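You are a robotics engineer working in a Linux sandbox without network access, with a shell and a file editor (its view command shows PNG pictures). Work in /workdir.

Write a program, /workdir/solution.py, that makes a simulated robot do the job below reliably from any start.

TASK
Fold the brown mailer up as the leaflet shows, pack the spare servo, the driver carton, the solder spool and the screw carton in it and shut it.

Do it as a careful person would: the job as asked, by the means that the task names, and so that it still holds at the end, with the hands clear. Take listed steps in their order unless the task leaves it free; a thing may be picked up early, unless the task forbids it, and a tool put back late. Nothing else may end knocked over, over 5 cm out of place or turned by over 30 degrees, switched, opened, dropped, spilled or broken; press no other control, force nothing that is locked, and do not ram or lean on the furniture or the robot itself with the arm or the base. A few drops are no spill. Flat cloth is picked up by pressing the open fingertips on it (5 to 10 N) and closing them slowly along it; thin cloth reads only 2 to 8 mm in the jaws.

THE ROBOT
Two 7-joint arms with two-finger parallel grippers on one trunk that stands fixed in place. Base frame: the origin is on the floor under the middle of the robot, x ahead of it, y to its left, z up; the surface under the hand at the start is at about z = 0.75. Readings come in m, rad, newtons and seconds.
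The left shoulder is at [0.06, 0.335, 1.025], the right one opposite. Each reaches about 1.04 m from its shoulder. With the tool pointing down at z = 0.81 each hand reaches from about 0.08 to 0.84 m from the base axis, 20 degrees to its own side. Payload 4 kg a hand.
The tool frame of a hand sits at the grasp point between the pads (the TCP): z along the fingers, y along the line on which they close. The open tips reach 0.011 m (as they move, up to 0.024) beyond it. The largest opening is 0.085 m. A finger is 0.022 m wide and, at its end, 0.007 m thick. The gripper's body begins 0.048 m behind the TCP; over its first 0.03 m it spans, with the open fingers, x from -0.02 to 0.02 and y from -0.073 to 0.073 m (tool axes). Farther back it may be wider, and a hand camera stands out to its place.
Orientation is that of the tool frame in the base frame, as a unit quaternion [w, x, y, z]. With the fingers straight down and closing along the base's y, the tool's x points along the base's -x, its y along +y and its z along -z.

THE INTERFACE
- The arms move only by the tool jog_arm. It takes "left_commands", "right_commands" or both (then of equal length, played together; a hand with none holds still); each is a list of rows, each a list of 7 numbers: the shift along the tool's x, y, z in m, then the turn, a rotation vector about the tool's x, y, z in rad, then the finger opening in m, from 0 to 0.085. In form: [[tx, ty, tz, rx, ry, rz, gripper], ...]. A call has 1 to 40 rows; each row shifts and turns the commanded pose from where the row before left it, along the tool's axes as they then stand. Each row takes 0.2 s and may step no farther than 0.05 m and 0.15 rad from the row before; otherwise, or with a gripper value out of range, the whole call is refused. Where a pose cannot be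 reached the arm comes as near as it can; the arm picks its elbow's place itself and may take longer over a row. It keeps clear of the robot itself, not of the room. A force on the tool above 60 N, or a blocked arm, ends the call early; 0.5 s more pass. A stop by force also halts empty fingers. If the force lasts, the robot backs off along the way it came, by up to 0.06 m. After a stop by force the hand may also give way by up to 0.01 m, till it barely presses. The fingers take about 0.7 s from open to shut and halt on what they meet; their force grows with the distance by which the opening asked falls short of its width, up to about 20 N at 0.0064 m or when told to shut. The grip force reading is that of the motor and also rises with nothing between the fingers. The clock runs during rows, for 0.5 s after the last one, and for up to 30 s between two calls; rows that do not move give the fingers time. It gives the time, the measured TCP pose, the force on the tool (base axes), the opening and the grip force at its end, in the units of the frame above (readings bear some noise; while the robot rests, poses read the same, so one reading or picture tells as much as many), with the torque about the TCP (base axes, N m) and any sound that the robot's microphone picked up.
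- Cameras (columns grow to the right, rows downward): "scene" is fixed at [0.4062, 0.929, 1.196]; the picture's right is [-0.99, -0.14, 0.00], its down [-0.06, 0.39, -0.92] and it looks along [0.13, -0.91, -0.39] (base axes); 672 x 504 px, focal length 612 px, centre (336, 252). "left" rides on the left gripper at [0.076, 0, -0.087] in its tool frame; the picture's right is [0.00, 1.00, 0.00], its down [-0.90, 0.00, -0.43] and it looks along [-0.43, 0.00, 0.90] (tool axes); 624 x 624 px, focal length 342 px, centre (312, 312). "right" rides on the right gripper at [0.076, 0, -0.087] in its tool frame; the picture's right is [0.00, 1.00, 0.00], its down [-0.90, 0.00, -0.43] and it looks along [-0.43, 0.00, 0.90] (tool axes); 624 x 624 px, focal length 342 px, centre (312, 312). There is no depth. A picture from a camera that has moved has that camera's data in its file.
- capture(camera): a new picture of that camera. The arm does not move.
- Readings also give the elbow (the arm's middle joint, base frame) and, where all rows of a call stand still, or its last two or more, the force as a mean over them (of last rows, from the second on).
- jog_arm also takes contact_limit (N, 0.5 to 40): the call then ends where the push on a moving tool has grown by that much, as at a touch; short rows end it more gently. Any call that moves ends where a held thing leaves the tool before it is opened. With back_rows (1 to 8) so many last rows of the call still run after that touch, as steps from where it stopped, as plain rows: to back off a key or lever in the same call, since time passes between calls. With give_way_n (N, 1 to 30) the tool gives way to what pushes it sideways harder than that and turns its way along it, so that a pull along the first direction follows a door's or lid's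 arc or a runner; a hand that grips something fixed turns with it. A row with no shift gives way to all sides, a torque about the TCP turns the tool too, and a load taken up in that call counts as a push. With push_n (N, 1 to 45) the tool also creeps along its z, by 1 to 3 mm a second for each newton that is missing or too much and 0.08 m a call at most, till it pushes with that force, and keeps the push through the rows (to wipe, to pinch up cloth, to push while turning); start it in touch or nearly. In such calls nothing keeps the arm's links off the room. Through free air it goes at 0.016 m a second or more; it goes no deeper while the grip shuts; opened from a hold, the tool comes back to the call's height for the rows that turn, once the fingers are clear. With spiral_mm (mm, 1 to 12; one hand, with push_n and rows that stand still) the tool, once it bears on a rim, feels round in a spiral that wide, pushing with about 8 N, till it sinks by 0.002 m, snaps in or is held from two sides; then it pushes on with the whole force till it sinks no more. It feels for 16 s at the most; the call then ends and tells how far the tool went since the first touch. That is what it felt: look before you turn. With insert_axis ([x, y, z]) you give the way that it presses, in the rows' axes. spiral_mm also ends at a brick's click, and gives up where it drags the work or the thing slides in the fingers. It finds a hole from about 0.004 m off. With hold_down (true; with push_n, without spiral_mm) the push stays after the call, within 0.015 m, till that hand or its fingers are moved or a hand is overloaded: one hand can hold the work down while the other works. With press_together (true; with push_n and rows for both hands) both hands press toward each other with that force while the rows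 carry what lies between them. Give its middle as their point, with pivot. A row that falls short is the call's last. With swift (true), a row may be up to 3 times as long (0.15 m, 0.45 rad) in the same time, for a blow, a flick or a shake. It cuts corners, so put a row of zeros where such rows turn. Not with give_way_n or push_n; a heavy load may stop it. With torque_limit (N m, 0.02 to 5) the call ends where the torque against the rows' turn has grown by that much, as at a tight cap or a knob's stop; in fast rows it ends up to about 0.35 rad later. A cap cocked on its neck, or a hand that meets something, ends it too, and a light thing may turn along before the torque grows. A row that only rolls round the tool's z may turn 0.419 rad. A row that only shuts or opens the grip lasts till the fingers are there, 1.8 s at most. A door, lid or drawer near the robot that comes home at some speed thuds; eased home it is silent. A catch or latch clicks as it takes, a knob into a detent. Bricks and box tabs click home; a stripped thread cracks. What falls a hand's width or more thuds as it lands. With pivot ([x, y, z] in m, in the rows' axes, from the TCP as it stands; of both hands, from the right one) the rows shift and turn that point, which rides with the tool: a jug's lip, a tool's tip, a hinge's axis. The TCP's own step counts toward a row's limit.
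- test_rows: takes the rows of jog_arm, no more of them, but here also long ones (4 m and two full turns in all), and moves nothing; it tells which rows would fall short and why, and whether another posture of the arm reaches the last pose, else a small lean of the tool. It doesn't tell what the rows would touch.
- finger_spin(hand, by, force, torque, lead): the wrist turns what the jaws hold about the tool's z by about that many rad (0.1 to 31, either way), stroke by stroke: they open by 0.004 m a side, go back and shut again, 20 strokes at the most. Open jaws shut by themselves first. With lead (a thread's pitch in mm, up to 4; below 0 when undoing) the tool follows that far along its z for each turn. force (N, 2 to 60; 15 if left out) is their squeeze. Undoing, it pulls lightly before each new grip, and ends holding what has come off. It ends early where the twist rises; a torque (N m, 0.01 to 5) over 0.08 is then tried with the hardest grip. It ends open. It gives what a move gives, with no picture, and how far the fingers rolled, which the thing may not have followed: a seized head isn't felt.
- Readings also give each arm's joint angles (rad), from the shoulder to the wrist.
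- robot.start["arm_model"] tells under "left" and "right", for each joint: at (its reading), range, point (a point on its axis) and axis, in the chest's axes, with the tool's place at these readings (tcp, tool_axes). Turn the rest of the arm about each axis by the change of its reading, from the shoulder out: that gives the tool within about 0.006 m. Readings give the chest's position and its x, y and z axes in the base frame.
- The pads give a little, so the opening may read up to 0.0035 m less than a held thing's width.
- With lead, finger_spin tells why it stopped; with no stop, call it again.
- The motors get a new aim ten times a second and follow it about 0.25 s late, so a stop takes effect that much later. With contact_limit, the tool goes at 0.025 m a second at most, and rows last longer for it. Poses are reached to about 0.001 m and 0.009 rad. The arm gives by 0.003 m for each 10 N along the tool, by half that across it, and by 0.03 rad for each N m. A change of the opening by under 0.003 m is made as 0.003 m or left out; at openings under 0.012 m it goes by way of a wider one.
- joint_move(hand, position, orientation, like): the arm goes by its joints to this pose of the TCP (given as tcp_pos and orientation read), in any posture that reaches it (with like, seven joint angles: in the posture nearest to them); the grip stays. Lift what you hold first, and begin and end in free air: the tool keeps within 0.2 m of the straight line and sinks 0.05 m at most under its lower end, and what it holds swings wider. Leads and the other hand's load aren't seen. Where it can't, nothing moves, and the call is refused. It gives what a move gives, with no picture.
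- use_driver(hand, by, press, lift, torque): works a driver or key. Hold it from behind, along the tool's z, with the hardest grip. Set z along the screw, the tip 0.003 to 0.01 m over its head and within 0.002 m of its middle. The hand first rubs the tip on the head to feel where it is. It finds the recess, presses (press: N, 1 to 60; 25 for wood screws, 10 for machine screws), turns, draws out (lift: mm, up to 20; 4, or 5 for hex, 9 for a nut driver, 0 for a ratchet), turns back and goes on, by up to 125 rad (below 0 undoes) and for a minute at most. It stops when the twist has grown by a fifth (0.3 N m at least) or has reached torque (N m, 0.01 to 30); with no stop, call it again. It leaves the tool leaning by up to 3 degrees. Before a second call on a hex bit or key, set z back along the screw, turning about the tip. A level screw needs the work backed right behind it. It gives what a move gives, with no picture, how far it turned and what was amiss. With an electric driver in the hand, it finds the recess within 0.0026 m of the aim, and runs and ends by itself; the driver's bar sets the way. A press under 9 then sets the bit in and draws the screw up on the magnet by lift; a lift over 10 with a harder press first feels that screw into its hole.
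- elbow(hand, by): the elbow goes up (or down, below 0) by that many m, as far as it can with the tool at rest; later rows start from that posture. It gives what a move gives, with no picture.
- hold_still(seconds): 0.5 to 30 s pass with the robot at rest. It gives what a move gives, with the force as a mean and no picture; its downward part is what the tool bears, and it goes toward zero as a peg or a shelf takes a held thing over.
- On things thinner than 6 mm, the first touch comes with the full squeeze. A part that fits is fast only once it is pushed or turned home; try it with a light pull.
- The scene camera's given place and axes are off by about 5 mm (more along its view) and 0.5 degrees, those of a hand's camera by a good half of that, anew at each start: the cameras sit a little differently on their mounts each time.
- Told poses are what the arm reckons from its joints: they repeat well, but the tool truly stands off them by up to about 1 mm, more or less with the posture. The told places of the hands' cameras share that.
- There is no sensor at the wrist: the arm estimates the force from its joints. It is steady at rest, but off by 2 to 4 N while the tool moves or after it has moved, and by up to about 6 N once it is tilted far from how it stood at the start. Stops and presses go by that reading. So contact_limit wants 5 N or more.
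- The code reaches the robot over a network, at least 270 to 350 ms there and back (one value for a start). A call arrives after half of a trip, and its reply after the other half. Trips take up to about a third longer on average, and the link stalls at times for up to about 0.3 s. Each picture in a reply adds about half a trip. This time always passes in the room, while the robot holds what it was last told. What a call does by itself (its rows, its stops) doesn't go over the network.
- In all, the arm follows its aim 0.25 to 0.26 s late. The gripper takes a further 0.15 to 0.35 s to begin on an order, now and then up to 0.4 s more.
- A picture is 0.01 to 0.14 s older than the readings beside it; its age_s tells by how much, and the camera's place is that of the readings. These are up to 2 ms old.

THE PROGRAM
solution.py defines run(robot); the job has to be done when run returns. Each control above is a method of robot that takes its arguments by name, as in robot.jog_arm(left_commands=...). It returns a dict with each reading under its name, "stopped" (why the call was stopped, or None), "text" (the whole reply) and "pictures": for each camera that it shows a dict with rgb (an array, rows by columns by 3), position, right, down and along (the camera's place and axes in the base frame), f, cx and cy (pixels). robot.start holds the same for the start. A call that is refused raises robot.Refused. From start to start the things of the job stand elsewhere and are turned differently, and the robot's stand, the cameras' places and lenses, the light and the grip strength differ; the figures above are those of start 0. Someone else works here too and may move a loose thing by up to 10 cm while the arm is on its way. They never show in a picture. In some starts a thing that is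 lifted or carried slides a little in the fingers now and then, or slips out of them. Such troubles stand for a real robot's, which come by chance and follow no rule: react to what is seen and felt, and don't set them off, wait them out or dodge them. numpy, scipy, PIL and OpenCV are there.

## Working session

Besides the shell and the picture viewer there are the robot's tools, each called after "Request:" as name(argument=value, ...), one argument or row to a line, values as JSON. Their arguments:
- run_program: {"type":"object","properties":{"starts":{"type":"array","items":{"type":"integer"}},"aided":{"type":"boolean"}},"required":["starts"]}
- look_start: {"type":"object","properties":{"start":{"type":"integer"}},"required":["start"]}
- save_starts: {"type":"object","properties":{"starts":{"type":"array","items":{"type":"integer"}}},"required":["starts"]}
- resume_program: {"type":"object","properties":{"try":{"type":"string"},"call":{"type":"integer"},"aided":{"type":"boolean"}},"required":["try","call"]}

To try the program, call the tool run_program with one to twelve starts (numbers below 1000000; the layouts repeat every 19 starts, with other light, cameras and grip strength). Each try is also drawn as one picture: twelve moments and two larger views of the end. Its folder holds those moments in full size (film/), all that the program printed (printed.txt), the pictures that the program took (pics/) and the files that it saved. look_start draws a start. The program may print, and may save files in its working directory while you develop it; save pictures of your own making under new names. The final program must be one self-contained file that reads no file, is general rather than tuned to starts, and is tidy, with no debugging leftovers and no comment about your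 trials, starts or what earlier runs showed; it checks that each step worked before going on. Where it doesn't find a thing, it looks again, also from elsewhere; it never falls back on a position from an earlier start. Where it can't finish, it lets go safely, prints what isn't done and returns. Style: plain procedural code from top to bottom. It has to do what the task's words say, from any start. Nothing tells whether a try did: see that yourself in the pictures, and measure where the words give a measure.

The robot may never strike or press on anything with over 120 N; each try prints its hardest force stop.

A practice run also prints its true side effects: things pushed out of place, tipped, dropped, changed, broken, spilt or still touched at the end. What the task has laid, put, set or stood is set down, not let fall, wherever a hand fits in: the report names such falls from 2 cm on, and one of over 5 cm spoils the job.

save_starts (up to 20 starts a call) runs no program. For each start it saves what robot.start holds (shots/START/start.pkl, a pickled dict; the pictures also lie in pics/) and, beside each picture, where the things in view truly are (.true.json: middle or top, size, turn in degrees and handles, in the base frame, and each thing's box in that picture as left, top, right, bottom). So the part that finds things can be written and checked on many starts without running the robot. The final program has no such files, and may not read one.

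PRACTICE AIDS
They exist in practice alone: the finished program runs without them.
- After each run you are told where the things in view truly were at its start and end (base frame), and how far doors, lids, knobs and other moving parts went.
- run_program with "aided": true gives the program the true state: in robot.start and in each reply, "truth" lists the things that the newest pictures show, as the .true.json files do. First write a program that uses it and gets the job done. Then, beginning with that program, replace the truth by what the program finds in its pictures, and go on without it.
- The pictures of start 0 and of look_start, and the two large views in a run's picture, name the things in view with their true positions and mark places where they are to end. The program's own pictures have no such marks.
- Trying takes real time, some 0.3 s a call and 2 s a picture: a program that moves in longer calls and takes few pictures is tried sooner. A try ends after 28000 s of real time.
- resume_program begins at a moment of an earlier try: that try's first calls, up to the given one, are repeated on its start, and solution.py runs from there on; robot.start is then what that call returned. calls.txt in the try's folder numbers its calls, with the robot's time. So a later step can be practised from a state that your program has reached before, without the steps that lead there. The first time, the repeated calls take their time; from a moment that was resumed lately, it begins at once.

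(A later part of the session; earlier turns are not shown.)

```bash
cd /workdir; cat src/a_head.py src/c_move.py src/g_pack.py
```

```text
"""Fold the brown mailer, pack four spares in it and shut it.

Lengths are in mm and angles in degrees. The mailer's own frame has u along its
long side, v toward the lid and z up; it is worked on with the lid away from the robot.
"""
import re

import cv2
import numpy as np
from scipy.optimize import least_squares
from scipy.sparse import csr_matrix
from scipy.sparse.csgraph import dijkstra
from scipy.spatial.transform import Rotation

TABLE = 750.0
UP = np.array([0.0, 0.0, 1.0])
HANDS = ('left', 'right')

S = {}          # robot, newest reply, commanded poses, camera corrections, table map
BOX = {}        # the mailer: x, y, yaw and the angle of each crease
LOOSE = {}      # creases that stand free, each with its least and greatest likely angle


# ---------------------------------------------------------------- geometry

def sincos(deg):
    return np.sin(np.radians(deg)), np.cos(np.radians(deg))


def rot(axis, deg):
    x, y, z = np.asarray(axis, float) / np.linalg.norm(axis)
    k = np.array([[0, -z, y], [z, 0, -x], [-y, x, 0]])
    s, c = sincos(deg)
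    return np.eye(3) + s * k + (1 - c) * k @ k


def frame(z, x):
    z = np.asarray(z, float) / np.linalg.norm(z)
    x = np.asarray(x, float) - z * (z @ x)
    x /= np.linalg.norm(x)
    return np.column_stack([x, np.cross(z, x), z])


def wrap(deg):
    return (deg + 180) % 360 - 180


def box_frame(box=BOX):
    return np.array([box['x'], box['y'], TABLE]), rot(UP, box['yaw'])


# ---------------------------------------------------------------- the blank

def mirrored(points, su, sv=1):
    return np.array(points, float) * (su, sv)


def both_halves(points):
    return np.vstack([mirrored(points, 1), mirrored(points, -1)[::-1]])


def blank_panels():
    """Each panel's parent, a point on its crease, the crease's axis and the flat outline."""
    ear = [(80, 57.5), (126.5, 57.5), (130.3, 60), (130.3, 94.5), (104.5, 108.5), (80, 109.5)]
    wing = [(72, 115), (85, 119), (97, 127), (107, 137), (116, 151), (121, 165.5), (121, 193), (72, 211)]
    inner = [(148, 52), (204.8, 49), (204.8, 37), (208, 37), (208, 20), (204.8, 20)]
    panels = {
        'base': (None, None, None, both_halves([(83, -54), (83, 54)])),
        'front': ('base', (0, -54), (-1, 0),
                  both_halves([(4, -102), (10, -107), (11, -112), (81.5, -112), (81.5, -54)])),
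        'back': ('base', (0, 54), (1, 0), both_halves([(81.5, 54), (81.5, 112)])),
        'lid': ('back', (0, 112), (1, 0), both_halves([(73.5, 112), (73.5, 216.5)])),
        'flap': ('lid', (0, 216.5), (1, 0),
                 both_halves([(68, 216.5), (68, 248), (65.3, 258), (58, 265.3), (48, 268.2)])),
    }
    for side in (-1, 1):
        axis = (0, -side)
        panels['front ear', side] = ('front', (side * 80, 0), axis, mirrored(ear, side, -1))
        panels['back ear', side] = ('back', (side * 80, 0), axis, mirrored(ear, side))
        panels['outer', side] = ('base', (side * 83, 0), axis,
                                 mirrored([(83, -55.5), (141, -55.5), (141, 55.5), (83, 55.5)], side))
        panels['top', side] = (('outer', side), (side * 141, 0), axis,
                               mirrored([(141, -53), (148, -53), (148, 53), (141, 53)], side))
        panels['inner', side] = (('top', side), (side * 148, 0), axis,
                                 np.vstack([mirrored(inner, side), mirrored(inner, side, -1)[::-1]]))
        panels['wing', side] = ('lid', (side * 72, 0), axis, mirrored(wing, side))
    return panels


def along_outline(outline, pitch):
    """Points along a closed outline, and the outline's direction at each."""
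    points, ways = [], []
    for a, b in zip(outline, np.roll(outline, -1, 0)):
        length = np.linalg.norm(b - a)
        n = int(round(length / pitch))
        points += [a + (b - a) * (k + 0.5) / n for k in range(n)]
        ways += [(b - a) / length] * n
    return np.array(points), np.array(ways)


def slab(outline, z0, z1):
    """Corners, rim points and points a little farther along the rim of an upright prism."""
    points, ways = along_outline(outline, 6)
    return [np.vstack([np.c_[p, np.full(len(p), z)] for z in (z0, z1)])
            for p in (np.asarray(outline, float), points, points + ways)]


PANELS = blank_panels()
SLABS = {name: slab(panel[3], 0, 3) for name, panel in PANELS.items()}


def mailer_shape(box):
    """The slabs of all panels in the base frame."""
    origin, axes = box_frame(box)
    placed = {'base': (axes, origin)}
    for name, (parent, point, axis, _) in list(PANELS.items())[1:]:
        R, t = placed[parent]
        p, turn = np.array([*point, 1.5]), rot((*axis, 0), box[name])
        placed[name] = (R @ turn, t + R @ (p - turn @ p))
    return [[part @ R.T + t for part in SLABS[name]] for name, (R, t) in placed.items()]


# ---------------------------------------------------------------- moving
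# A pose is (TCP position, tool axes, finger opening) in the base frame.

DOWN = frame((0, 0, -1), (-1, 0, 0))
FIRST_AZIMUTH = {'left': 150, 'right': -140}    # each wrist turns its camera one full turn on from here
SHOULDERS = {'left': np.array([60, 335]), 'right': np.array([60, -335])}
TO_FRONT, TO_BACK = (0, -1, 0), (0, 1, 0)


class Trouble(Exception):
    """Something that keeps the job from going on."""


def tip_reach(opening):
    return np.sqrt(57.5 ** 2 - (opening / 2 - 5.5) ** 2) - 33.4


def table_pose(x, y, height, opening=0, azimuth=180):
    """Fingers straight down, their tips at a height over the table."""
    return np.array([x, y, TABLE + height + tip_reach(opening)]), rot(UP, azimuth - 180) @ DOWN, opening


def pose(tip, camera, fingers=(0, 0, -1), opening=0):
    """From the point between the fingertips, the camera's side and the fingers' way, in the mailer's frame."""
    origin, axes = box_frame()
    tool = axes @ frame(fingers, camera)
    return origin + axes @ tip - tool[:, 2] * tip_reach(opening), tool, opening


def leaning(du, dv, deg):
    """The fingers' way when the hand leans toward (du, dv)."""
    s, c = sincos(deg)
    return -du * s, -dv * s, -c


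def shifted(start, by=(0, 0, 0), opening=None):
    return start[0] + box_frame()[1] @ by, start[1], start[2] if opening is None else opening


def grip_width(hand):
    return 1000 * S['reply'][hand + '_grip_width']


def felt(hand):
    """The force on a hand, in the mailer's frame."""
    return S['reply'][hand + '_ft_force'] @ box_frame()[1]


def measured(hand):
    w, x, y, z = S['reply'][hand + '_orientation']
    return 1000 * np.array(S['reply'][hand + '_tcp_pos']), Rotation.from_quat([x, y, z, w]).as_matrix()


def fingertips(hand):
    """Where the point between the fingertips truly is, in the mailer's frame."""
    origin, axes = box_frame()
    place, tool = measured(hand)
    return (place + tool[:, 2] * tip_reach(grip_width(hand)) - origin) @ axes


def lean_and_azimuth(hand, tool):
    axis = np.cross(-UP, tool[:, 2])
    lean = axis / max(np.linalg.norm(axis), 1e-12) * np.arctan2(np.linalg.norm(axis), -tool[2, 2])
    x, y, _ = Rotation.from_rotvec(-lean).apply(tool[:, 0])
    return lean, (np.degrees(np.arctan2(y, x)) - FIRST_AZIMUTH[hand]) % 360 + FIRST_AZIMUTH[hand]


def rows_needed(hand, a, b, step, turn):
    (lean_a, azimuth_a), (lean_b, azimuth_b) = (lean_and_azimuth(hand, p[1]) for p in (a, b))
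    if abs(azimuth_b - azimuth_a) < 30:
        angle = 1.05 * np.degrees(Rotation.from_matrix(a[1].T @ b[1]).magnitude())
    else:
        angle = np.degrees(np.linalg.norm(lean_b - lean_a)) + abs(azimuth_b - azimuth_a)
    return int(np.ceil(max(1, np.linalg.norm(b[0] - a[0]) / step, angle / turn) - 1e-6))


def between(hand, a, b, t):
    (lean_a, azimuth_a), (lean_b, azimuth_b) = (lean_and_azimuth(hand, p[1]) for p in (a, b))
    tool = (Rotation.from_rotvec(lean_a + (lean_b - lean_a) * t).as_matrix()
            @ rot(UP, azimuth_a + (azimuth_b - azimuth_a) * t - 180) @ DOWN)
    return a[0] + (b[0] - a[0]) * t, tool, a[2] + (b[2] - a[2]) * t


def row_between(a, b):
    return [*map(float, (b[0] - a[0]) @ a[1] / 1000), *map(float, Rotation.from_matrix(a[1].T @ b[1]).as_rotvec()),
            float(np.clip(b[2] / 1000, 0, 0.085))]


def take_reply(reply):
    S['reply'] = reply


def keep_elbow_in():
    """A wall stands close on the right, so the right elbow is lifted back where it has swung outward."""
    place, tool = measured('right')
    wrist = (place - 334 * tool[:, 2])[:2] - SHOULDERS['right']
    elbow = 1000 * np.array(S['reply']['right_elbow'][:2]) - SHOULDERS['right']
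    swung = np.linalg.det([elbow, wrist]) / np.linalg.norm(wrist)
    if swung > 25 and elbow[1] < 65 and np.linalg.norm(S['reply']['right_ft_force']) < 7:
        take_reply(S['robot'].elbow(hand='right', by=0.2))


def rows_per_call(right_track):
    """So few that the right elbow cannot swing past its shoulder unnoticed."""
    track = [S['aim']['right']] + right_track
    swing = np.cumsum([rows_needed('right', a, b, 5, 1) for a, b in zip(track, track[1:])])
    return min([40, *np.flatnonzero(swing > max(25, (1000 * S['reply']['right_elbow'][1] + 350) / 3))])


def move(paths, step=35, turn=7.4, settle=0, patience=8):
    """Takes each hand through its list of poses, the hands keeping time with each other."""
    tracks = {hand: [S['aim'][hand]] for hand in paths}
    for k in range(max(map(len, paths.values()))):
        legs = {hand: (tracks[hand][-1], path[min(k, len(path) - 1)]) for hand, path in paths.items()}
        n = max(rows_needed(hand, *leg, step, turn) for hand, leg in legs.items())
        for hand, leg in legs.items():
            tracks[hand] += [between(hand, *leg, (i + 1) / n) for i in range(n)]
    tracks = {hand: track[1:] + track[-1:] * settle for hand, track in tracks.items()}
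    while any(tracks.values()):
        count = rows_per_call(tracks.get('right', []))
        batch = {hand: [S['aim'][hand]] + track[:count] for hand, track in tracks.items()}
        take_reply(S['robot'].jog_arm(**{hand + '_commands': list(map(row_between, part, part[1:]))
                                         for hand, part in batch.items()}))
        text, stopped = S['reply']['text'], S['reply']['stopped']
        short = re.findall(r'(left|right) hand out of reach.*?short by ([\d.]+) m', text)
        row = re.search(r'row (\d+)', text) if stopped or short else None
        done = min(int(row.group(1)) if row else count, max(map(len, tracks.values())))
        S['aim'].update({hand: track[done - 1] for hand, track in tracks.items()})
        rest = {hand: [S['aim'][hand]] + tracks.get(hand, [])[done:] for hand in HANDS}
        for hand in HANDS if stopped else dict(short):
            S['aim'][hand] = (*measured(hand), S['aim'][hand][2])
        if stopped and 'left the tool' not in stopped:
            raise Trouble('a move was stopped: ' + stopped)
        if any(float(metres) > 0.02 or patience == 0 for _, metres in short):
            raise Trouble('a pose is out of reach')
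        keep_elbow_in()
        if short and not stopped:
            rest = {hand: path[1:] for hand, path in rest.items() if path[1:]}
        if (stopped or short) and rest:
            return move(rest, step, min(1.1 * turn, 8.4), patience=patience - 1)
        tracks = {hand: track[done:] for hand, track in tracks.items()}


def wait(seconds):
    take_reply(S['robot'].hold_still(seconds=seconds))


def raised(hand, height, opening=None):
    """The hand's aim, lifted straight up till the fingertips are at least that high over the table."""
    place, tool, width = S['aim'][hand]
    return shifted(S['aim'][hand], UP * max(0, TABLE + height - place[2] - tool[2, 2] * tip_reach(width)), opening)



# ---------------------------------------------------------------- packing

# Each spare's size along u and v as it is to lie in the mailer, its height and its place there.
# The places leave room for the fingers, and for the lid's wings and flap to come down.
SPARES = {'spare servo': ((54, 36), 20, (-28, 24)), 'driver carton': ((50, 36), 17, (-29, -17)),
          'solder spool': ((40, 40), 18, (34, 32)), 'screw carton': ((32, 48), 17, (32, -17))}
BOARD = 6
SEARCH_POSTS = [(400, -130), (490, -130), (340, -190), (420, 20)]


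def spare_colours(view, name):
    """The pixels of a spare's bright mark, those of all its colours, and those of the picking board."""
    red, green, blue = np.moveaxis(np.log(view['rgb'] + 4), 2, 0)
    a, b, tint = red - green, blue - green, view['warmth'] - S['table warmth'][view['hand']]
    light = green - np.percentile(green, 80)
    marks = {'spare servo': (a > 0.12) & (b > 0.25), 'driver carton': (a > 0.6) & (b > -0.3),
             'solder spool': (a < -0.55) & (b < -0.3), 'screw carton': (a < -0.25) & (b > 0.2)}
    label = cv2.morphologyEx(np.uint8(marks['screw carton']), cv2.MORPH_CLOSE, np.ones((45, 45))) > 0
    bodies = {'spare servo': (light < -0.75) & (np.abs(a) < 0.2) & (tint < 0.1),
              'driver carton': (light > -0.45) & (tint < -0.05) & (a > -0.15) & (b < 0.1) & ~label}
    return marks[name], marks[name] | bodies.get(name, False), (a < -0.3) & (np.abs(b + 0.08) < 0.15)


def find_spare(view, name, near, radius, floor=BOARD):
    """The likeliest patch of a spare's colours: its middle, its long axis and what it lies on."""
    xs, ys = (c + np.arange(-radius, radius, 1.0) for c in near)
    mark, body, board = (top_view(view, np.float32(mask), xs, ys, TABLE + floor + SPARES[name][1]) > 0.5
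                         for mask in spare_colours(view, name))
    body = cv2.morphologyEx(np.uint8(body & (xs > S['edge'])[:, None]), cv2.MORPH_CLOSE, np.ones((3, 3)))
    patches = []
    for outline in cv2.findContours(body, cv2.RETR_EXTERNAL, cv2.CHAIN_APPROX_SIMPLE)[0]:
        if 25 < max(cv2.minAreaRect(outline)[1]) < 78:
            patch = cv2.fillConvexPoly(np.zeros_like(body), cv2.convexHull(outline), 1)
            away = np.linalg.norm(np.argwhere(patch).mean(0) - radius)
            if (patch & body).sum() > 350:
                patches.append((away - 1000 * ((patch & mark).sum() > 80), len(patches), patch))
    if not patches:
        return None
    rank, _, patch = min(patches)
    _, sides, turn = cv2.minAreaRect(np.float32(np.argwhere(patch & mark if rank < 0 else patch)))
    axes = rot(UP, turn + 90 * (sides[0] > sides[1]))[:2, :2]
    low, high = np.percentile(np.argwhere(patch) @ axes, (0.3, 99.7), axis=0)
    around = cv2.dilate(patch, np.ones((17, 17))) > patch
    return {'middle': axes @ (low + high) / 2 + (xs[0], ys[0]), 'axis': axes[:, 1],
            'marked': rank < 0, 'floor': BOARD * (board[around].mean() > 0.3)}


def in_mailer(point):
    origin, axes = box_frame()
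    return (np.abs((point - origin[:2]) @ axes[:2, :2]) < (75, 53)).all()


def over_slot(u, v, z, lean=0, opening=0, width=0):
    """Over a place in the mailer, leaning toward its middle so that the knuckles clear the side wall."""
    place, tool, _ = pose((u, v, z), TO_FRONT, leaning(-np.sign(u), 0, lean), width or opening)
    return place, tool, opening


def watching():
    """The left hand, out of the way, with all of the mailer in its camera's view."""
    return pose((-195, -45, 130), (1, 0, 0), leaning(-1, 0, 42))


def is_astray():
    """Whether the mailer lies too far from where both hands can work on it."""
    return np.hypot(BOX['x'] - 385, BOX['y'] - 170) > 50 or abs(wrap(BOX['yaw'] - WORK_YAW)) > 15


def is_packed(name):
    if not in_mailer(S['aim']['right'][0][:2]):
        move({'right': [raised('right', 110), over_slot(170, -20, 130)]})
    stand_by(lambda: {'left': [watching()], 'right': [raised('right', 110), over_slot(0, 20, 150, opening=85)]})
    spare = find_spare(take_view('right'), name, (BOX['x'], BOX['y']), 80, 3)
    return spare is not None and in_mailer(spare['middle'])


def locate_spare(name):
    """Looks for a spare on the table, from several places if need be, and then from right above it."""
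    for trusting in (False, True):
        for post in SEARCH_POSTS:
            move({'right': [raised('right', 130), table_pose(*post, 300, 85)]}, settle=1)
            spare = find_spare(take_view('right'), name, S.get(name, post), 330)
            if spare is None or not (spare['marked'] or trusting) or in_mailer(spare['middle']):
                continue
            x, y = spare['middle']
            move({'right': [table_pose(x + 76, min(y, BOX['y'] - 165), 130, 85)]}, settle=1)
            spare = find_spare(take_view('right'), name, spare['middle'], 150)
            if spare is not None and not in_mailer(spare['middle']):
                S[name] = spare['middle']
                return spare
    raise Trouble(f'the {name} was not found')


def lower(hand, goal, newtons=6):
    """Goes straight to a pose unless it touches something, twice at the same place. Tells by how much it fell short."""
    short = np.inf
    for _ in range(6):
        start, before = S['aim'][hand], short
        track = [between(hand, start, goal, t) for t in np.linspace(0, 1, 1 + rows_needed(hand, start, goal, 5, 3))]
        take_reply(S['robot'].jog_arm(**{hand + '_commands': list(map(row_between, track, track[1:]))}, contact_limit=newtons))
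        S['aim'][hand] = goal
        if S['reply']['stopped'] or 'out of reach' in S['reply']['text']:
            S['aim'] = {name: (*measured(name), aim[2]) for name, aim in S['aim'].items()}
        short = np.linalg.norm(S['aim'][hand][0] - goal[0])
        if short < 4 or short > before - 2:
            break
    return short


def pick_up(name):
    """Takes a spare as it is to lie in the mailer or, where something is in the fingers' way, across.

    Tells how high over its underside the fingertips are and whether it is held across, or None.
    """
    sizes, height, _ = SPARES[name]
    seen_before = S.get(name, np.inf)
    spare = locate_spare(name)
    axis = (0, 1) if name == 'solder spool' and spare['marked'] else spare['axis']

    def at(z, opening=None):
        place, tool, _ = table_pose(*spare['middle'], spare['floor'] + z, width, azimuth)
        return place, tool, width + 14 if opening is None else opening

    for across, width in enumerate(sizes):
        azimuth = (np.degrees(np.arctan2(axis[1], axis[0])) + 70 + 90 * (across + (sizes[0] < sizes[1]))) % 180 + 20
        move({'right': [at(60 if across else 110), at(height + 22)]}, settle=1)
        if not across and np.linalg.norm(spare['middle'] - seen_before) > 4:
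            again = find_spare(take_view('right'), name, spare['middle'], 60, spare['floor'])
            if again is None or np.linalg.norm(again['middle'] - spare['middle']) > 9:
                return None
        short = lower('right', at(8))
        if short < 4:
            move({'right': [at(8 + short, 0)]}, settle=5)
            if grip_width('right') > 12:
                return 8 + short, across
            move({'right': [at(8 + short)] * 4 + [at(60)]})
            return None
        move({'right': [at(60)]})
    raise Trouble(f'the fingers find no room beside the {name}')


def set_aside(name, grip_height):
    """Sets the held spare down on the nearest bare part of the table, to be taken again from there."""
    spots = np.stack(np.meshgrid(np.arange(S['edge'] + 80, 560, 10), np.arange(-320, 1, 10)), -1).reshape(-1, 2)
    S[name] = spots[np.argmin(np.linalg.norm(spots - S[name], axis=1) - 20 * np.minimum(room(spots), 50))]
    width, azimuth = grip_width('right'), lean_and_azimuth('right', S['aim']['right'][1])[1]

    def at(z, opening=0):
        return (*table_pose(*S[name], z, width, azimuth)[:2], opening)

    move({'right': [raised('right', 60), at(60), at(40)]}, step=30)
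    lower('right', at(grip_height - 1))
    move({'right': [shifted(S['aim']['right'], opening=width + 12)] * 5 + [at(60, width + 12)]})


def put_in(name, grip_height):
    """Carries the held spare over the side wall and sets it down by touch."""
    u, v = SPARES[name][2]
    width = grip_width('right')

    def at(u, v, z, lean=8, opening=0):
        return over_slot(u, v, z, lean, opening, width)

    look(hands=['left'])
    if is_astray():
        raise Trouble('the mailer has been moved')
    for path in ([raised('right', 55)], [raised('right', 85), at(170, -20, 85, 0)],
                 [at(u, -15, 85, 0), at(u, min(v, 26), 80), at(u, min(v, 26), 58)]):
        move({'right': path}, step=30)
        if grip_width('right') < 12:
            return
    lower('right', at(u, v, grip_height + width / 14))
    move({'right': [shifted(S['aim']['right'], opening=width + 5)]}, settle=4)
    move({'right': [at(0.7 * u, v, 70, 8, width + 5), at(0.7 * u, -15, 110, 0, width + 5)]})


def pack(name):
    if is_astray():
        while_held(-1)
    move({'left': [watching()]})
    if name in S and is_packed(name):
        return
    for _ in range(5):
        grip = pick_up(name)
        if grip is not None:
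            grip_height, across = grip
            S['carrying'] = True
            (set_aside if across else put_in)(name, grip_height)
            S['carrying'] = False
            if not across and is_packed(name):
                return
    raise Trouble(f'the {name} could not be put in')
```

```bash
cd /workdir; sed -n '/^#9/,$p' runs/073_start29/log.txt | cut -c1-260 | head -90; ls runs/073_start29 runs/073_start29/pics | tail -50
```

```text
#9 pack the spare servo call 261 t=638
  spare @265 r330 err[1.7 4.1] yaw-0 m1 f6
  spare @268 r150 err[0.3 1.8] yaw-0 m1 f6
  spare @272 r60 err[0.9 4.4] yaw0 m1 f6
  lower 8.2 [0.9, 0.9, -0.6]
  lower 22.6 [-0.1, 1.1, 0.4]
TROUBLE 286 <run_path>.Trouble: the fingers find no room beside the spare servo
 peek trouble err -1.2,-0.4,-0.3 | LID=-39 TF=52 l:[-195.6  -44.1  128.9] F[ 3.8 -0.7 -2.2] g0.0 r:[ 415.3 -121.9   67.7] F[-3.3 -1.  -2.6] g51.2
 look@296 q0.91 (383,170,-89) BW~92 LID~-41 LOW~88 ROW~88 TF~48 err -1.3,-0.9,-0.2 | 
#9 pack the spare servo call 296 t=698
 look@301 q0.93 (383,170,-89) BW~92 LID~-42 LOW~88 ROW~89 TF~48 err -1.2,-0.7,-0.3 | 
  spare @302 r80 none true[ 416.6 -121.7   16. ] 23 tilt0
  spare @304 r330 err[1.5 4.3] yaw1 m1 f6
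  spare @306 r150 err[0.3 1.7] yaw-0 m1 f6
  lower 8.0 [-0.3, 1.2, -0.7]
  lower 11.8 [2.9, 1.1, -0.5]
TROUBLE 325 <run_path>.Trouble: the fingers find no room beside the spare servo
 peek trouble err -1.2,-0.7,-0.3 |  l:[-195.6  -45.8  130.9] F[ 4.9 -3.  -1.4] g0.0 r:[ 415.5 -122.3   68.1] F[-1.2  1.1 -3.2] g49.9
 look@334 q0.91 (383,170,-89) BW~93 LID~-41 LOW~88 ROW~88 TF~47 err -1.3,-0.8,-0.2 | 
#9 pack the spare servo call 334 t=768
 look@339 q0.95 (383,170,-89) BW~90 LID~-39 LOW~88 ROW~89 TF~47 err -0.9,-0.8,-0.3 | 
  spare @340 r80 none true[ 416.3 -121.6   16. ] 23 tilt0
  spare @342 r330 err[1.8 3.5] yaw1 m1 f6
  spare @344 r150 err[0.2 2.3] yaw0 m1 f6
  lower 8.8 [1.0, -1.0, -1.5]
  lower 23.3 [-1.3, 1.2, 0.4]
TROUBLE 359 <run_path>.Trouble: the fingers find no room beside the spare servo
 peek trouble err -0.9,-0.8,-0.3 |  l:[-195.1  -44.7  130. ] F[ 3.  -1.7 -2.2] g0.0 r:[ 414.2 -123.    68.9] F[-0.2  1.3 -1.2] g51.5
 look@369 q0.91 (383,170,-89) BW~91 LID~-40 LOW~88 ROW~88 TF~48 err -1.3,-0.5,-0.2 | 
#9 pack the spare servo call 369 t=832
 look@374 q0.97 (383,169,-89) BW~89 LID~-38 LOW~88 ROW~89 TF~48 err -0.5,-0.8,-0.3 | 
  spare @375 r80 none true[ 416.  -121.4   16. ] 23 tilt0
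  spare @377 r330 err[1.2 3.3] yaw0 m1 f6
  spare @379 r150 err[0.5 1.6] yaw1 m1 f6
  lower 8.4 [-0.3, 2.5, -1.1]
  lower 0.0 [-0.2, 1.2, -0.5]
  g pick_up 0.0
  spare @400 r330 err[1.6 2.9] yaw-0 m1 f6
  spare @403 r150 err[0.2 1.4] yaw0 m1 f6
  lower 0.0 [0.3, -0.4, 0.6]
  g pick_up 0.0
  spare @414 r330 err[2.4 3.6] yaw1 m1 f6
  spare @417 r150 err[0.7 1.3] yaw0 m1 f6
  lower 0.0 [2.2, 1.1, 0.3]
  g pick_up 0.0
  spare @428 r330 err[1.6 4. ] yaw-0 m1 f6
  spare @431 r150 err[0.7 2.2] yaw0 m1 f6
  spare @434 r60 err[1.1 5.4] yaw-1 m1 f6
  lower 0.0 [4.1, -0.1, -1.9]
  g pick_up 0.0
  spare @440 r330 err[1.7 4.9] yaw0 m1 f6
  spare @442 r150 err[0.3 1.8] yaw-0 m1 f6
  lower 0.0 [0.6, 0.4, -1.0]
  g pick_up 0.0
TROUBLE 447 <run_path>.Trouble: the spare servo could not be put in
 peek trouble err -0.5,-0.8,-0.3 |  l:[-196.4  -44.8  130.6] F[ 5.8 -2.8 -1.7] g0.0 r:[ 436.7 -103.8   79.4] F[-1.2  1.1 -1.5] g68.1
 look@456 q0.9 (383,170,-89) BW~92 LID~-41 LOW~88 ROW~88 TF~46 err -1.4,-0.7,-0.2 | 
END t= 1004.2 LEFT ['pack the spare servo']
381_left.json
381_left.png
382_right.json
382_right.png
383_right.json
383_right.png
385_right.json
385_right.png
387_right.json
387_right.png
404_scene.json
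404_scene.png
412_left.json
412_left.png
413_right.json
413_right.png
417_left.json
417_left.png
418_right.json
418_right.png
419_right.json
419_right.png
421_right.json
421_right.png
423_right.json
423_right.png
445_right.json
445_right.png
448_right.json
448_right.png
460_right.json
460_right.png
463_right.json
463_right.png
475_right.json
475_right.png
478_right.json
478_right.png
481_right.json
481_right.png
487_right.json
487_right.png
489_right.json
489_right.png
495_scene.json
495_scene.png
502_left.json
502_left.png
503_right.json
503_right.png
```

```bash
cd /workdir; sed -n '/^#7/,/^#8/p' runs/073_start35/log.txt | cut -c1-260 | head -90; cat src/x_run.py
```

```text
#7 lock the right side wall and fold the right wing call 182 t=466
 look@185 q0.85 (379,172,-90) BW~88 LID~2 LOW~89 FW~90 err -0.4,-1.4,0.2 | LBE=90
 look@190 q0.82 (376,318,-90) BW~89 LID~1 LOW~89 err -0.4,-1.1,0.2 | 
   lift192 right -0.31>-0.31 dt2.0 Fz 16>16 0>-0
   lift194 right -0.33>-0.33 dt1.2 Fz 4>4 1>1
   lift196 right -0.31>-0.20 dt4.0 Fz 2>2 -1>-0
  g roll_side 9.7
 look@206 q0.87 (375,319,-89) BW~88 LID~3 LOW~89 ROW~89 err 0.5,-2.6,0.8 | RIW=102 ROW=90
   !!210 heard: click, click
TROUBLE 214 <run_path>.Trouble: the fingertips do not bear on the card
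 peek trouble err -0.5,-2.6,0.8 | RBE=90 RIW=86 RWT=95 l:[-15.9 -51.4  10.2] F[ 1.   0.5 25.6] g3.1 r:[70.6 15.9 58.4] F[-7.7  3.7 11.4] g0.0
 look@222 q0.82 (375,317,-91) BW~90 LID~0 LOW~89 ROW~89 RLW~-1 err -1.2,-0.7,0.1 | 
#7 lock the right side wall and fold the right wing call 222 t=557
 look@226 q0.97 (377,316,-90) BW~89 LID~1 LOW~88 ROW~89 FW~90 err -0.3,-0.8,0.4 | 
 look@231 q0.94 (374,314,-89) BW~89 LID~2 LOW~88 ROW~89 err -0.3,-1.2,-0.2 | 
  press right [ 1.9 -0.9 27.9] [83.9 13.7 62.5]
 look@239 q0.94 (374,314,-89) BW~89 LID~2 LOW~88 ROW~89 err -0.6,-1.8,0.5 | 
 look@244 q1.0 (375,314,-89) BW~86 LID~-1 LOW~88 ROW~88 RLW~31 err -0.1,-2.1,0.1 | 
  g fold_wing 3.9
 look@250 q0.93 (377,317,-87) BW~86 LID~-0 LOW~88 ROW~89 RLW~30 err 0.0,-1.9,-0.3 | 
 look@255 q0.99 (377,316,-88) BW~91 LID~-6 LOW~88 ROW~89 RLW~74 err -0.4,-1.9,0.2 | 
  g fold_wing 6.2
 look@261 q0.98 (376,315,-89) BW~91 LID~-6 LOW~88 ROW~89 RLW~95 err -0.0,-2.5,0.4 | 
 look@265 q0.98 (377,315,-89) BW~90 LID~-6 LOW~88 ROW~88 err -1.2,-0.8,-0.7 | RLW=98
#8 fold the left wing and the tuck flap call 265 t=653


# ---------------------------------------------------------------- the job

def back_off():
    """Sets down what is carried, frees both hands, the upper one first, and takes them up over the mailer."""
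    S['aim'] = {hand: (*measured(hand), aim[2]) for hand, aim in S['aim'].items()}
    if S.pop('carrying', False) and grip_width('right') > 12:
        lower('right', shifted(S['aim']['right'], UP * -fingertips('right')[2]))
    for hand in sorted(HANDS, key=lambda hand: -fingertips(hand)[2]):
        place, tool, opening = S['aim'][hand]
        if grip_width(hand) > opening + 1:
            opening = min(85, grip_width(hand) + 14)
            move({hand: [(place, tool, opening)]}, settle=4)
        if fingertips(hand)[2] < 220:
            move({hand: [(place - 60 * tool[:, 2], tool, opening)]}, step=15)
    move({hand: [raised(hand, 240)] for hand in HANDS})
    move({hand: [table_pose(*path[0][0][:2], 240, 85, lean_and_azimuth(hand, S['aim'][hand][1])[1])] + path
          for hand, path in overhead().items()}, settle=1)


def recover(creases):
    """Clears the hands after a trouble and sees how the mailer stands now."""
    for _ in range(3):
        try:
            if 'room' in S:
                back_off()
                look(creases)
            return
        except (Trouble, S['robot'].Refused):
            continue


def list_steps():
    """Each step in words, the creases that it may leave half done, and the call that does it."""
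    steps = [('find the flat mailer', {}, survey),
             ('slide it to where there is room', {}, place_blank),
             ('fold up the front wall', {'front': (0, 110)}, fold_front_wall),
             ('fold up the back wall', {'back': (0, 110), 'lid': (-20, 60), 'flap': (0, 90)}, fold_back_wall)]
    for side, hand in zip((-1, 1), HANDS):
        ears = {(ear, side): (-28, 92) for ear in ('front ear', 'back ear')}
        steps.append((f'fold in the {hand} ears', ears, while_held, side, fold_ears))
    return steps + [
        ('lock the left side wall', {('outer', -1): (0, 90)}, while_held, -1, roll_side),
        ('lock the right side wall and fold the right wing', {('outer', 1): (0, 90), ('wing', 1): (0, 95)},
         while_held, 1, roll_side, fold_wing),
        ('fold the left wing and the tuck flap', {('wing', -1): (0, 95), 'lid': (-60, 10), 'flap': (0, 75)},
         while_held, -1, fold_wing, lean_lid_back),
        *[(f'pack the {name}', {}, pack, name) for name in SPARES],
        ('shut the lid', {}, shut_lid)]


def work_through(steps):
    """Does the steps in order, trying again after a trouble. Returns those that are left."""
    troubles = 0
    for _ in range(40):
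        if not steps or troubles == 4:
            break
        words, creases, step, *details = steps[0]
        try:
            step(*details)
            steps, troubles = steps[1:], 0
        except (Trouble, S['robot'].Refused) as trouble:
            print(f'While trying to {words}: {trouble}')
            troubles += 1
            recover(creases)
            if troubles == 2 and step is pack and steps[1][2] is pack:
                steps[:2] = steps[1::-1]
        for side in filter(has_sprung, (-1, 1)):
            del LOOSE['outer', side]
            steps.insert(0, ('lock a side wall again', {('outer', side): (0, 90)}, while_held, side, roll_side))
    return steps


def run(robot):
    for table in (S, BOX, LOOSE):
        table.clear()
    S.update(robot=robot, reply=robot.start)
    BOX.update(dict.fromkeys(PANELS, 0))
    left_over = work_through(list_steps())
    print('Not done: ' + '; '.join(step[0] for step in left_over) if left_over else 'The mailer is folded, packed and shut.')
```

```bash
cd /workdir; ls runs/073_start29/ ; ls runs/073_start29/pics | tr '\n' ' ' | cut -c1-2500; sed -n 258,290p runs/073_start29/calls.txt | cut -c1-250
```

```text
calls.txt
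film
film.png
log.txt
look036.jpg
look044.jpg
look048.jpg
look065.jpg
look085.jpg
look105.jpg
look108.jpg
look113.jpg
look123.jpg
look127.jpg
look130.jpg
look135.jpg
look146.jpg
look150.jpg
look153.jpg
look158.jpg
look173.jpg
look179.jpg
look183.jpg
look186.jpg
look191.jpg
look207.jpg
look218.jpg
look223.jpg
look229.jpg
look233.jpg
look236.jpg
look241.jpg
look246.jpg
look252.jpg
look257.jpg
look261.jpg
look296.jpg
look301.jpg
look334.jpg
look339.jpg
look369.jpg
look374.jpg
look456.jpg
looks.pkl
pics
printed.txt
solution.py
state0.txt
state1.txt
state2.txt
state3.txt
state4.txt
state5.txt
state6.txt
state7.txt
state8.txt
state9.txt
000_left.json 000_left.png 000_right.json 000_right.png 000_scene.json 000_scene.png 005_left.json 005_left.png 006_right.json 006_right.png 010_left.json 010_left.png 013_left.json 013_left.png 015_left.json 015_left.png 023_right.json 023_right.png 026_right.json 026_right.png 030_right.json 030_right.png 044_left.json 044_left.png 045_right.json 045_right.png 054_left.json 054_left.png 055_right.json 055_right.png 060_left.json 060_left.png 061_right.json 061_right.png 082_left.json 082_left.png 083_right.json 083_right.png 106_left.json 106_left.png 107_right.json 107_right.png 130_left.json 130_left.png 131_right.json 131_right.png 134_left.json 134_left.png 135_right.json 135_right.png 140_left.json 140_left.png 152_left.json 152_left.png 155_left.json 155_left.png 156_right.json 156_right.png 158_left.json 158_left.png 159_right.json 159_right.png 165_right.json 165_right.png 177_right.json 177_right.png 181_left.json 181_left.png 182_right.json 182_right.png 184_left.json 184_left.png 185_right.json 185_right.png 190_left.json 190_left.png 207_left.json 207_left.png 214_left.json 214_left.png 217_left.json 217_left.png 218_right.json 218_right.png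 220_left.json 220_left.png 221_right.json 221_right.png 227_right.json 227_right.png 244_right.json 244_right.png 256_right.json 256_right.png 261_right.json 261_right.png 268_right.json 268_right.png 271_left.json 271_left.png 272_right.json 272_right.png 274_left.json 274_left.png 275_right.json 275_right.png 281_left.json 281_left.png 286_left.json 286_left.png 293_left.json 293_left.png 298_left.json 298_left.png 301_left.json 301_left.png 302_right.json 302_right.png 307_right.json 307_right.png 310_right.json 310_right.png 314_right.json 314_right.png 329_scene.json 329_scene.png 337_left.json 337_left.png 338_right.json 338_right.png 342_left.json 342_left.png 343_right.json 343_right.png 344_right.json 344_right.png 346_right.json 346_right.png 349_right.json 349_right.png 369_scene.json 369_scene.png 376_left.json 376_left.png 377_right.json 377_right.png 381_left.json 381_left.png 382_right.json 382_right.png 383_right.json 383_right.png 385_right.json 385_right.png 387_right.json 387_right.png 404_scene.json 404_scene.png 412_left.json 412_left.png 413_right.json 413_right.png 417_left.json 417_left.png 418_right.json 418_right.png 419_right.json 419_right.png 421_right.json 421_right.png 423_right.json 423_right.png 445_right.json 445_right.png 448_right.json 448_right.png 460_right.json 460_r
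258 636.8 s jog_arm
259 638.4 s jog_arm
260 638.7 s capture
261 639.2 s capture
262 641.0 s jog_arm
263 644.1 s jog_arm
264 646.5 s jog_arm
265 646.9 s capture
266 649.4 s jog_arm
267 650.6 s jog_arm
268 651.0 s capture
269 653.1 s jog_arm
270 655.0 s jog_arm
271 658.9 s jog_arm
272 659.2 s capture
273 660.9 s jog_arm
274 662.3 s jog_arm
275 663.5 s jog_arm
276 664.7 s jog_arm
277 665.9 s jog_arm
278 667.1 s jog_arm
279 668.6 s jog_arm
280 670.0 s jog_arm
281 671.5 s jog_arm
282 672.9 s jog_arm
283 674.6 s jog_arm
284 676.1 s jog_arm
285 677.1 s jog_arm
286 678.2 s jog_arm
287 678.5 s capture
288 680.3 s jog_arm
289 682.5 s jog_arm
290 684.8 s jog_arm
```

```bash
cd /workdir; python3 -c "
from PIL import Image
ims=[Image.open(f'runs/073_start29/pics/{n}.png').convert('RGB').resize((500,500)) for n in ['307_right','310_right','314_right','329_scene','485_right' if 0 else '481_right','495_scene']]
W=Image.new('RGB',(1500,1000))
for i,m in enumerate(ims): W.paste(m,(500*(i%3),500*(i//3)))
W.save('t.png')"; cat runs/073_start29/printed.txt | tail; cat dev.py | head -120
```

```text
While trying to pack the spare servo: the fingers find no room beside the spare servo
While trying to pack the spare servo: the fingers find no room beside the spare servo
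While trying to pack the spare servo: the fingers find no room beside the spare servo
While trying to pack the spare servo: the spare servo could not be put in

# ======== DEV ONLY ========
import pickle, zlib, base64, time, json, traceback
np.set_printoptions(suppress=True, precision=1, linewidth=200)
_LOG = open('log.txt', 'w'); _T = {}; _N = [0]
def log(*a): print(*a, file=_LOG, flush=True)
_KEY = {'front':'front wall','back':'back wall','lid':'lid','flap':'tuck flap','outer':'outer wall','top':'wall top','inner':'inner wall','wing':'lid wing','front ear':'front ear','back ear':'back ear'}
def _tname(k): return 'brown mailer '+(_KEY[k] if isinstance(k,str) else ('left ' if k[1]<0 else 'right ')+_KEY[k[0]])
def _short(n): return 'LID' if n.endswith(' lid') else ''.join(w[0] for w in n.split()[2:]).upper()
_LAST={}
def _truth():
    m=_T.get('brown mailer'); s=''
    if m and 'x' in BOX:
        d=(np.array([BOX['x'],BOX['y'],750])-1000*np.array(m['centre']))@box_frame()[1]
        s=f"err {d[0]:.1f},{d[1]:.1f},{wrap(BOX['yaw']-m['yaw']):.1f}"+(f" tilt{m['tilt']}" if m['tilt']>1 else '')
    now={_short(n):round(t['now']) for n,t in sorted(_T.items()) if 'now' in t and n.startswith('brown')}
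    s+=' | '+' '.join(f'{k}={v}' for k,v in now.items() if abs(v-_LAST.get(k,0))>1)
    _LAST.update({k:v for k,v in now.items() if abs(v-_LAST.get(k,0))>1})
    return s
class _Robot:
    def __init__(s,r): s.r=r; s.start=r.start; s.Refused=r.Refused
    def __getattr__(s,n):
        def f(**k):
            r=getattr(s.r,n)(**k); _N[0]+=1
            _T.update({t['name']:t for t in r.get('truth',[])})
            if n=='jog_arm':
                ex=[l for l in r['text'].split('\n') if not l.startswith(('left_','right_','chest','time','left joints','right joints','hardest','stops so'))]
                if ex and 'contact_limit' not in k: log(f'   !!{_N[0]}',' | '.join(ex).replace('; the commanded pose is now the measured one','').replace('the held thing left the tool','LTT')[:200])
                if r['right_elbow'][1]<-0.335: log('   ELBOW',_N[0],r['right_elbow'])
            if n=='elbow': log(f"   lift{_N[0]} {k['hand']} {S['reply'][k['hand']+'_elbow'][1]:.2f}>{r[k['hand']+'_elbow'][1]:.2f} dt{r['time']-S['reply']['time']:.1f} Fz",*[f"{S['reply'][h+'_ft_force'][2]:.0f}>{r[h+'_ft_force'][2]:.0f}" for h in HANDS])
            return r
        return f
_Q=[]
_fit=fit_mailer
def fit_mailer(v,c):
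    if not _Q: pickle.dump((_N[0],dict(BOX),c,S['mounts'],S['table warmth'],[(w['hand'],w['place']) for w in v],{n:t for n,t in _T.items() if n.startswith('brown')}),open('looks.pkl','ab'))
    q=_fit(v,c); _Q.append(round(q,2))
    if len(_Q)==1:
        ims=[]
        for view in v:
            im=np.uint8(view['rgb'][...,::-1]).copy(); sh=mailer_shape(BOX); i,t,n,seen=edge_matches(view,sh,2.5,'card'); P=project(view,rim_points(sh))
            good=set(i[np.abs(((P[i]-t)*n).sum(1))<1.5]) if len(i) else set()
            for j in seen: cv2.circle(im,tuple(map(int,P[j].round())),2,(0,200,0) if j in good else (0,0,255),-1)
            ims.append(im)
        cv2.imwrite(f'look{_N[0]:03d}.jpg',np.hstack(ims))
    return q
_look=look
def look(creases=None,hands=HANDS):
    _Q.clear(); _T.clear()
    try: r=_look(creases,hands)
    finally:
        log(f" look@{_N[0]} q{max(_Q or [0])} ({BOX['x']:.0f},{BOX['y']:.0f},{BOX['yaw']:.0f})"+('' if locals().get('r') else ' MOVED'),' '.join(f"{_short(_tname(k))}~{BOX.get(k,0):.0f}" for k in {**LOOSE,**(creases or {})}),_truth())
    return r
_press=press
def press(h,*a):
    _press(h,*a); log('  press',h,S['reply'][h+'_ft_force']@box_frame()[1],fingertips(h))
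_kink=kink_edge
def kink_edge(h,*a):
    _kink(h,*a); log('  kinked',*[f"{fingertips(h)} F{S['reply'][h+'_ft_force']@box_frame()[1]}" for h in HANDS])
_gw=grip_width
def grip_width(h):
    import sys
    f=sys._getframe(1).f_code.co_name
    if f not in('back_off','raise_back_wall','fingertips','peek','<listcomp>','put_in') and not(f=='take_hold' and 2<_gw(h)<4): log(f'  g {f} {_gw(h):.1f}')
    return _gw(h)
def peek(tag='',cams=('scene',)):
    for c in cams: S['robot'].capture(camera=c)
    log(' peek',tag,_truth(),*[f"{h[0]}:{fingertips(h)} F{np.array(S['reply'][h+'_ft_force'])@box_frame()[1]} g{grip_width(h):.1f}" for h in HANDS])
_move=move; _PK=[]
def move(paths,*a,**k):
    import sys
    _move(paths,*a,**k)
    f=sys._getframe(1)
    if f.f_code.co_name in _PK: peek(f'{f.f_code.co_name[:6]}{f.f_lineno-f.f_code.co_firstlineno}',_CAMS)
_CAMS=['scene']
_fs=find_spare
def find_spare(view,name,near,radius,*a):
    r=_fs(view,name,near,radius,*a); t=_T.get(name); s='none'
    if r and t:
        A=rot(UP,t['yaw'])[:2,:2]; e=(r['middle']-1000*np.array(t['centre'][:2]))@A
        s=f"err{e} yaw{(np.degrees(np.arctan2(*r['axis'][::-1]))-t['yaw']+90)%180-90:.0f} m{int(r['marked'])} f{r['floor']}"
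    if t and (radius==80 or not r): s+=f" true{(1000*np.array(t['centre'])-box_frame()[0])@box_frame()[1]} {t['yaw']:.0f} tilt{t['tilt']}"
    log(f'  {name[:6]}@{_N[0]} r{radius}',s); return r
_lo=lower
def lower(h,*a):
    r=_lo(h,*a); log(f'  lower {r:.1f}',S['reply'][h+'_ft_force']); return r
_rec=recover
def recover(c):
    log('TROUBLE',_N[0],traceback.format_exc().strip().split('\n')[-1][:120])
    try: peek('trouble',('scene',))
    except Exception as e: log(' nopeek',e)
    _rec(c); _NREC[0]+=1
    if _NREC[0]>=MAXREC: raise RuntimeError('enough')
_NREC=[0]; MAXREC=5
def _wrap(k,st):
    def f(*a):
        s={k:v for k,v in S.items() if k not in('robot','reply')}
        s['loose']=dict(LOOSE)
        if 'room' in s: s['room']=np.clip(np.round(s['room']),-120,120).astype(np.int8)
        import os
        if not os.path.exists(f'state{k}.txt'):
            open(f'state{k}.txt','wb').write(base64.b64encode(zlib.compress(pickle.dumps((s,dict(BOX),_N[0])))))
        log(f"#{k} {st[0]} call {_N[0]} t={S['reply']['time']:.0f}")
        st[2](*a)
        if k==0: log(' edge',S['edge'],_truth())
    return (st[0],st[1],f,*st[3:])
def run(robot):
    S.update(robot=_Robot(robot), reply=robot.start); BOX.update(dict.fromkeys(PANELS,0))
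    global LAST; FIRST=0
    if STATES and robot.start['time']>1:
        _,FIRST,LAST,STATE=min(STATES,key=lambda s:abs(s[0]-robot.start['time']))
        s,b,_N[0]=pickle.loads(zlib.decompress(base64.b64decode(STATE))); LOOSE.update(s.pop('loose',{})); S.update(s); BOX.update(b); S['room']=S['room'].astype(np.float32)
    try:
        left=work_through([_wrap(k,st) for k,st in enumerate(list_steps())][FIRST:LAST+1])
        log('END t=',S['reply']['time'],'LEFT' if left else '',[s[0] for s in left][:1])
        exec(AFTER)
    except Exception as e:
        log('FAIL',_N[0],traceback.format_exc()[-500:] if not isinstance(e,RuntimeError) else e); print('FAIL',e)
```

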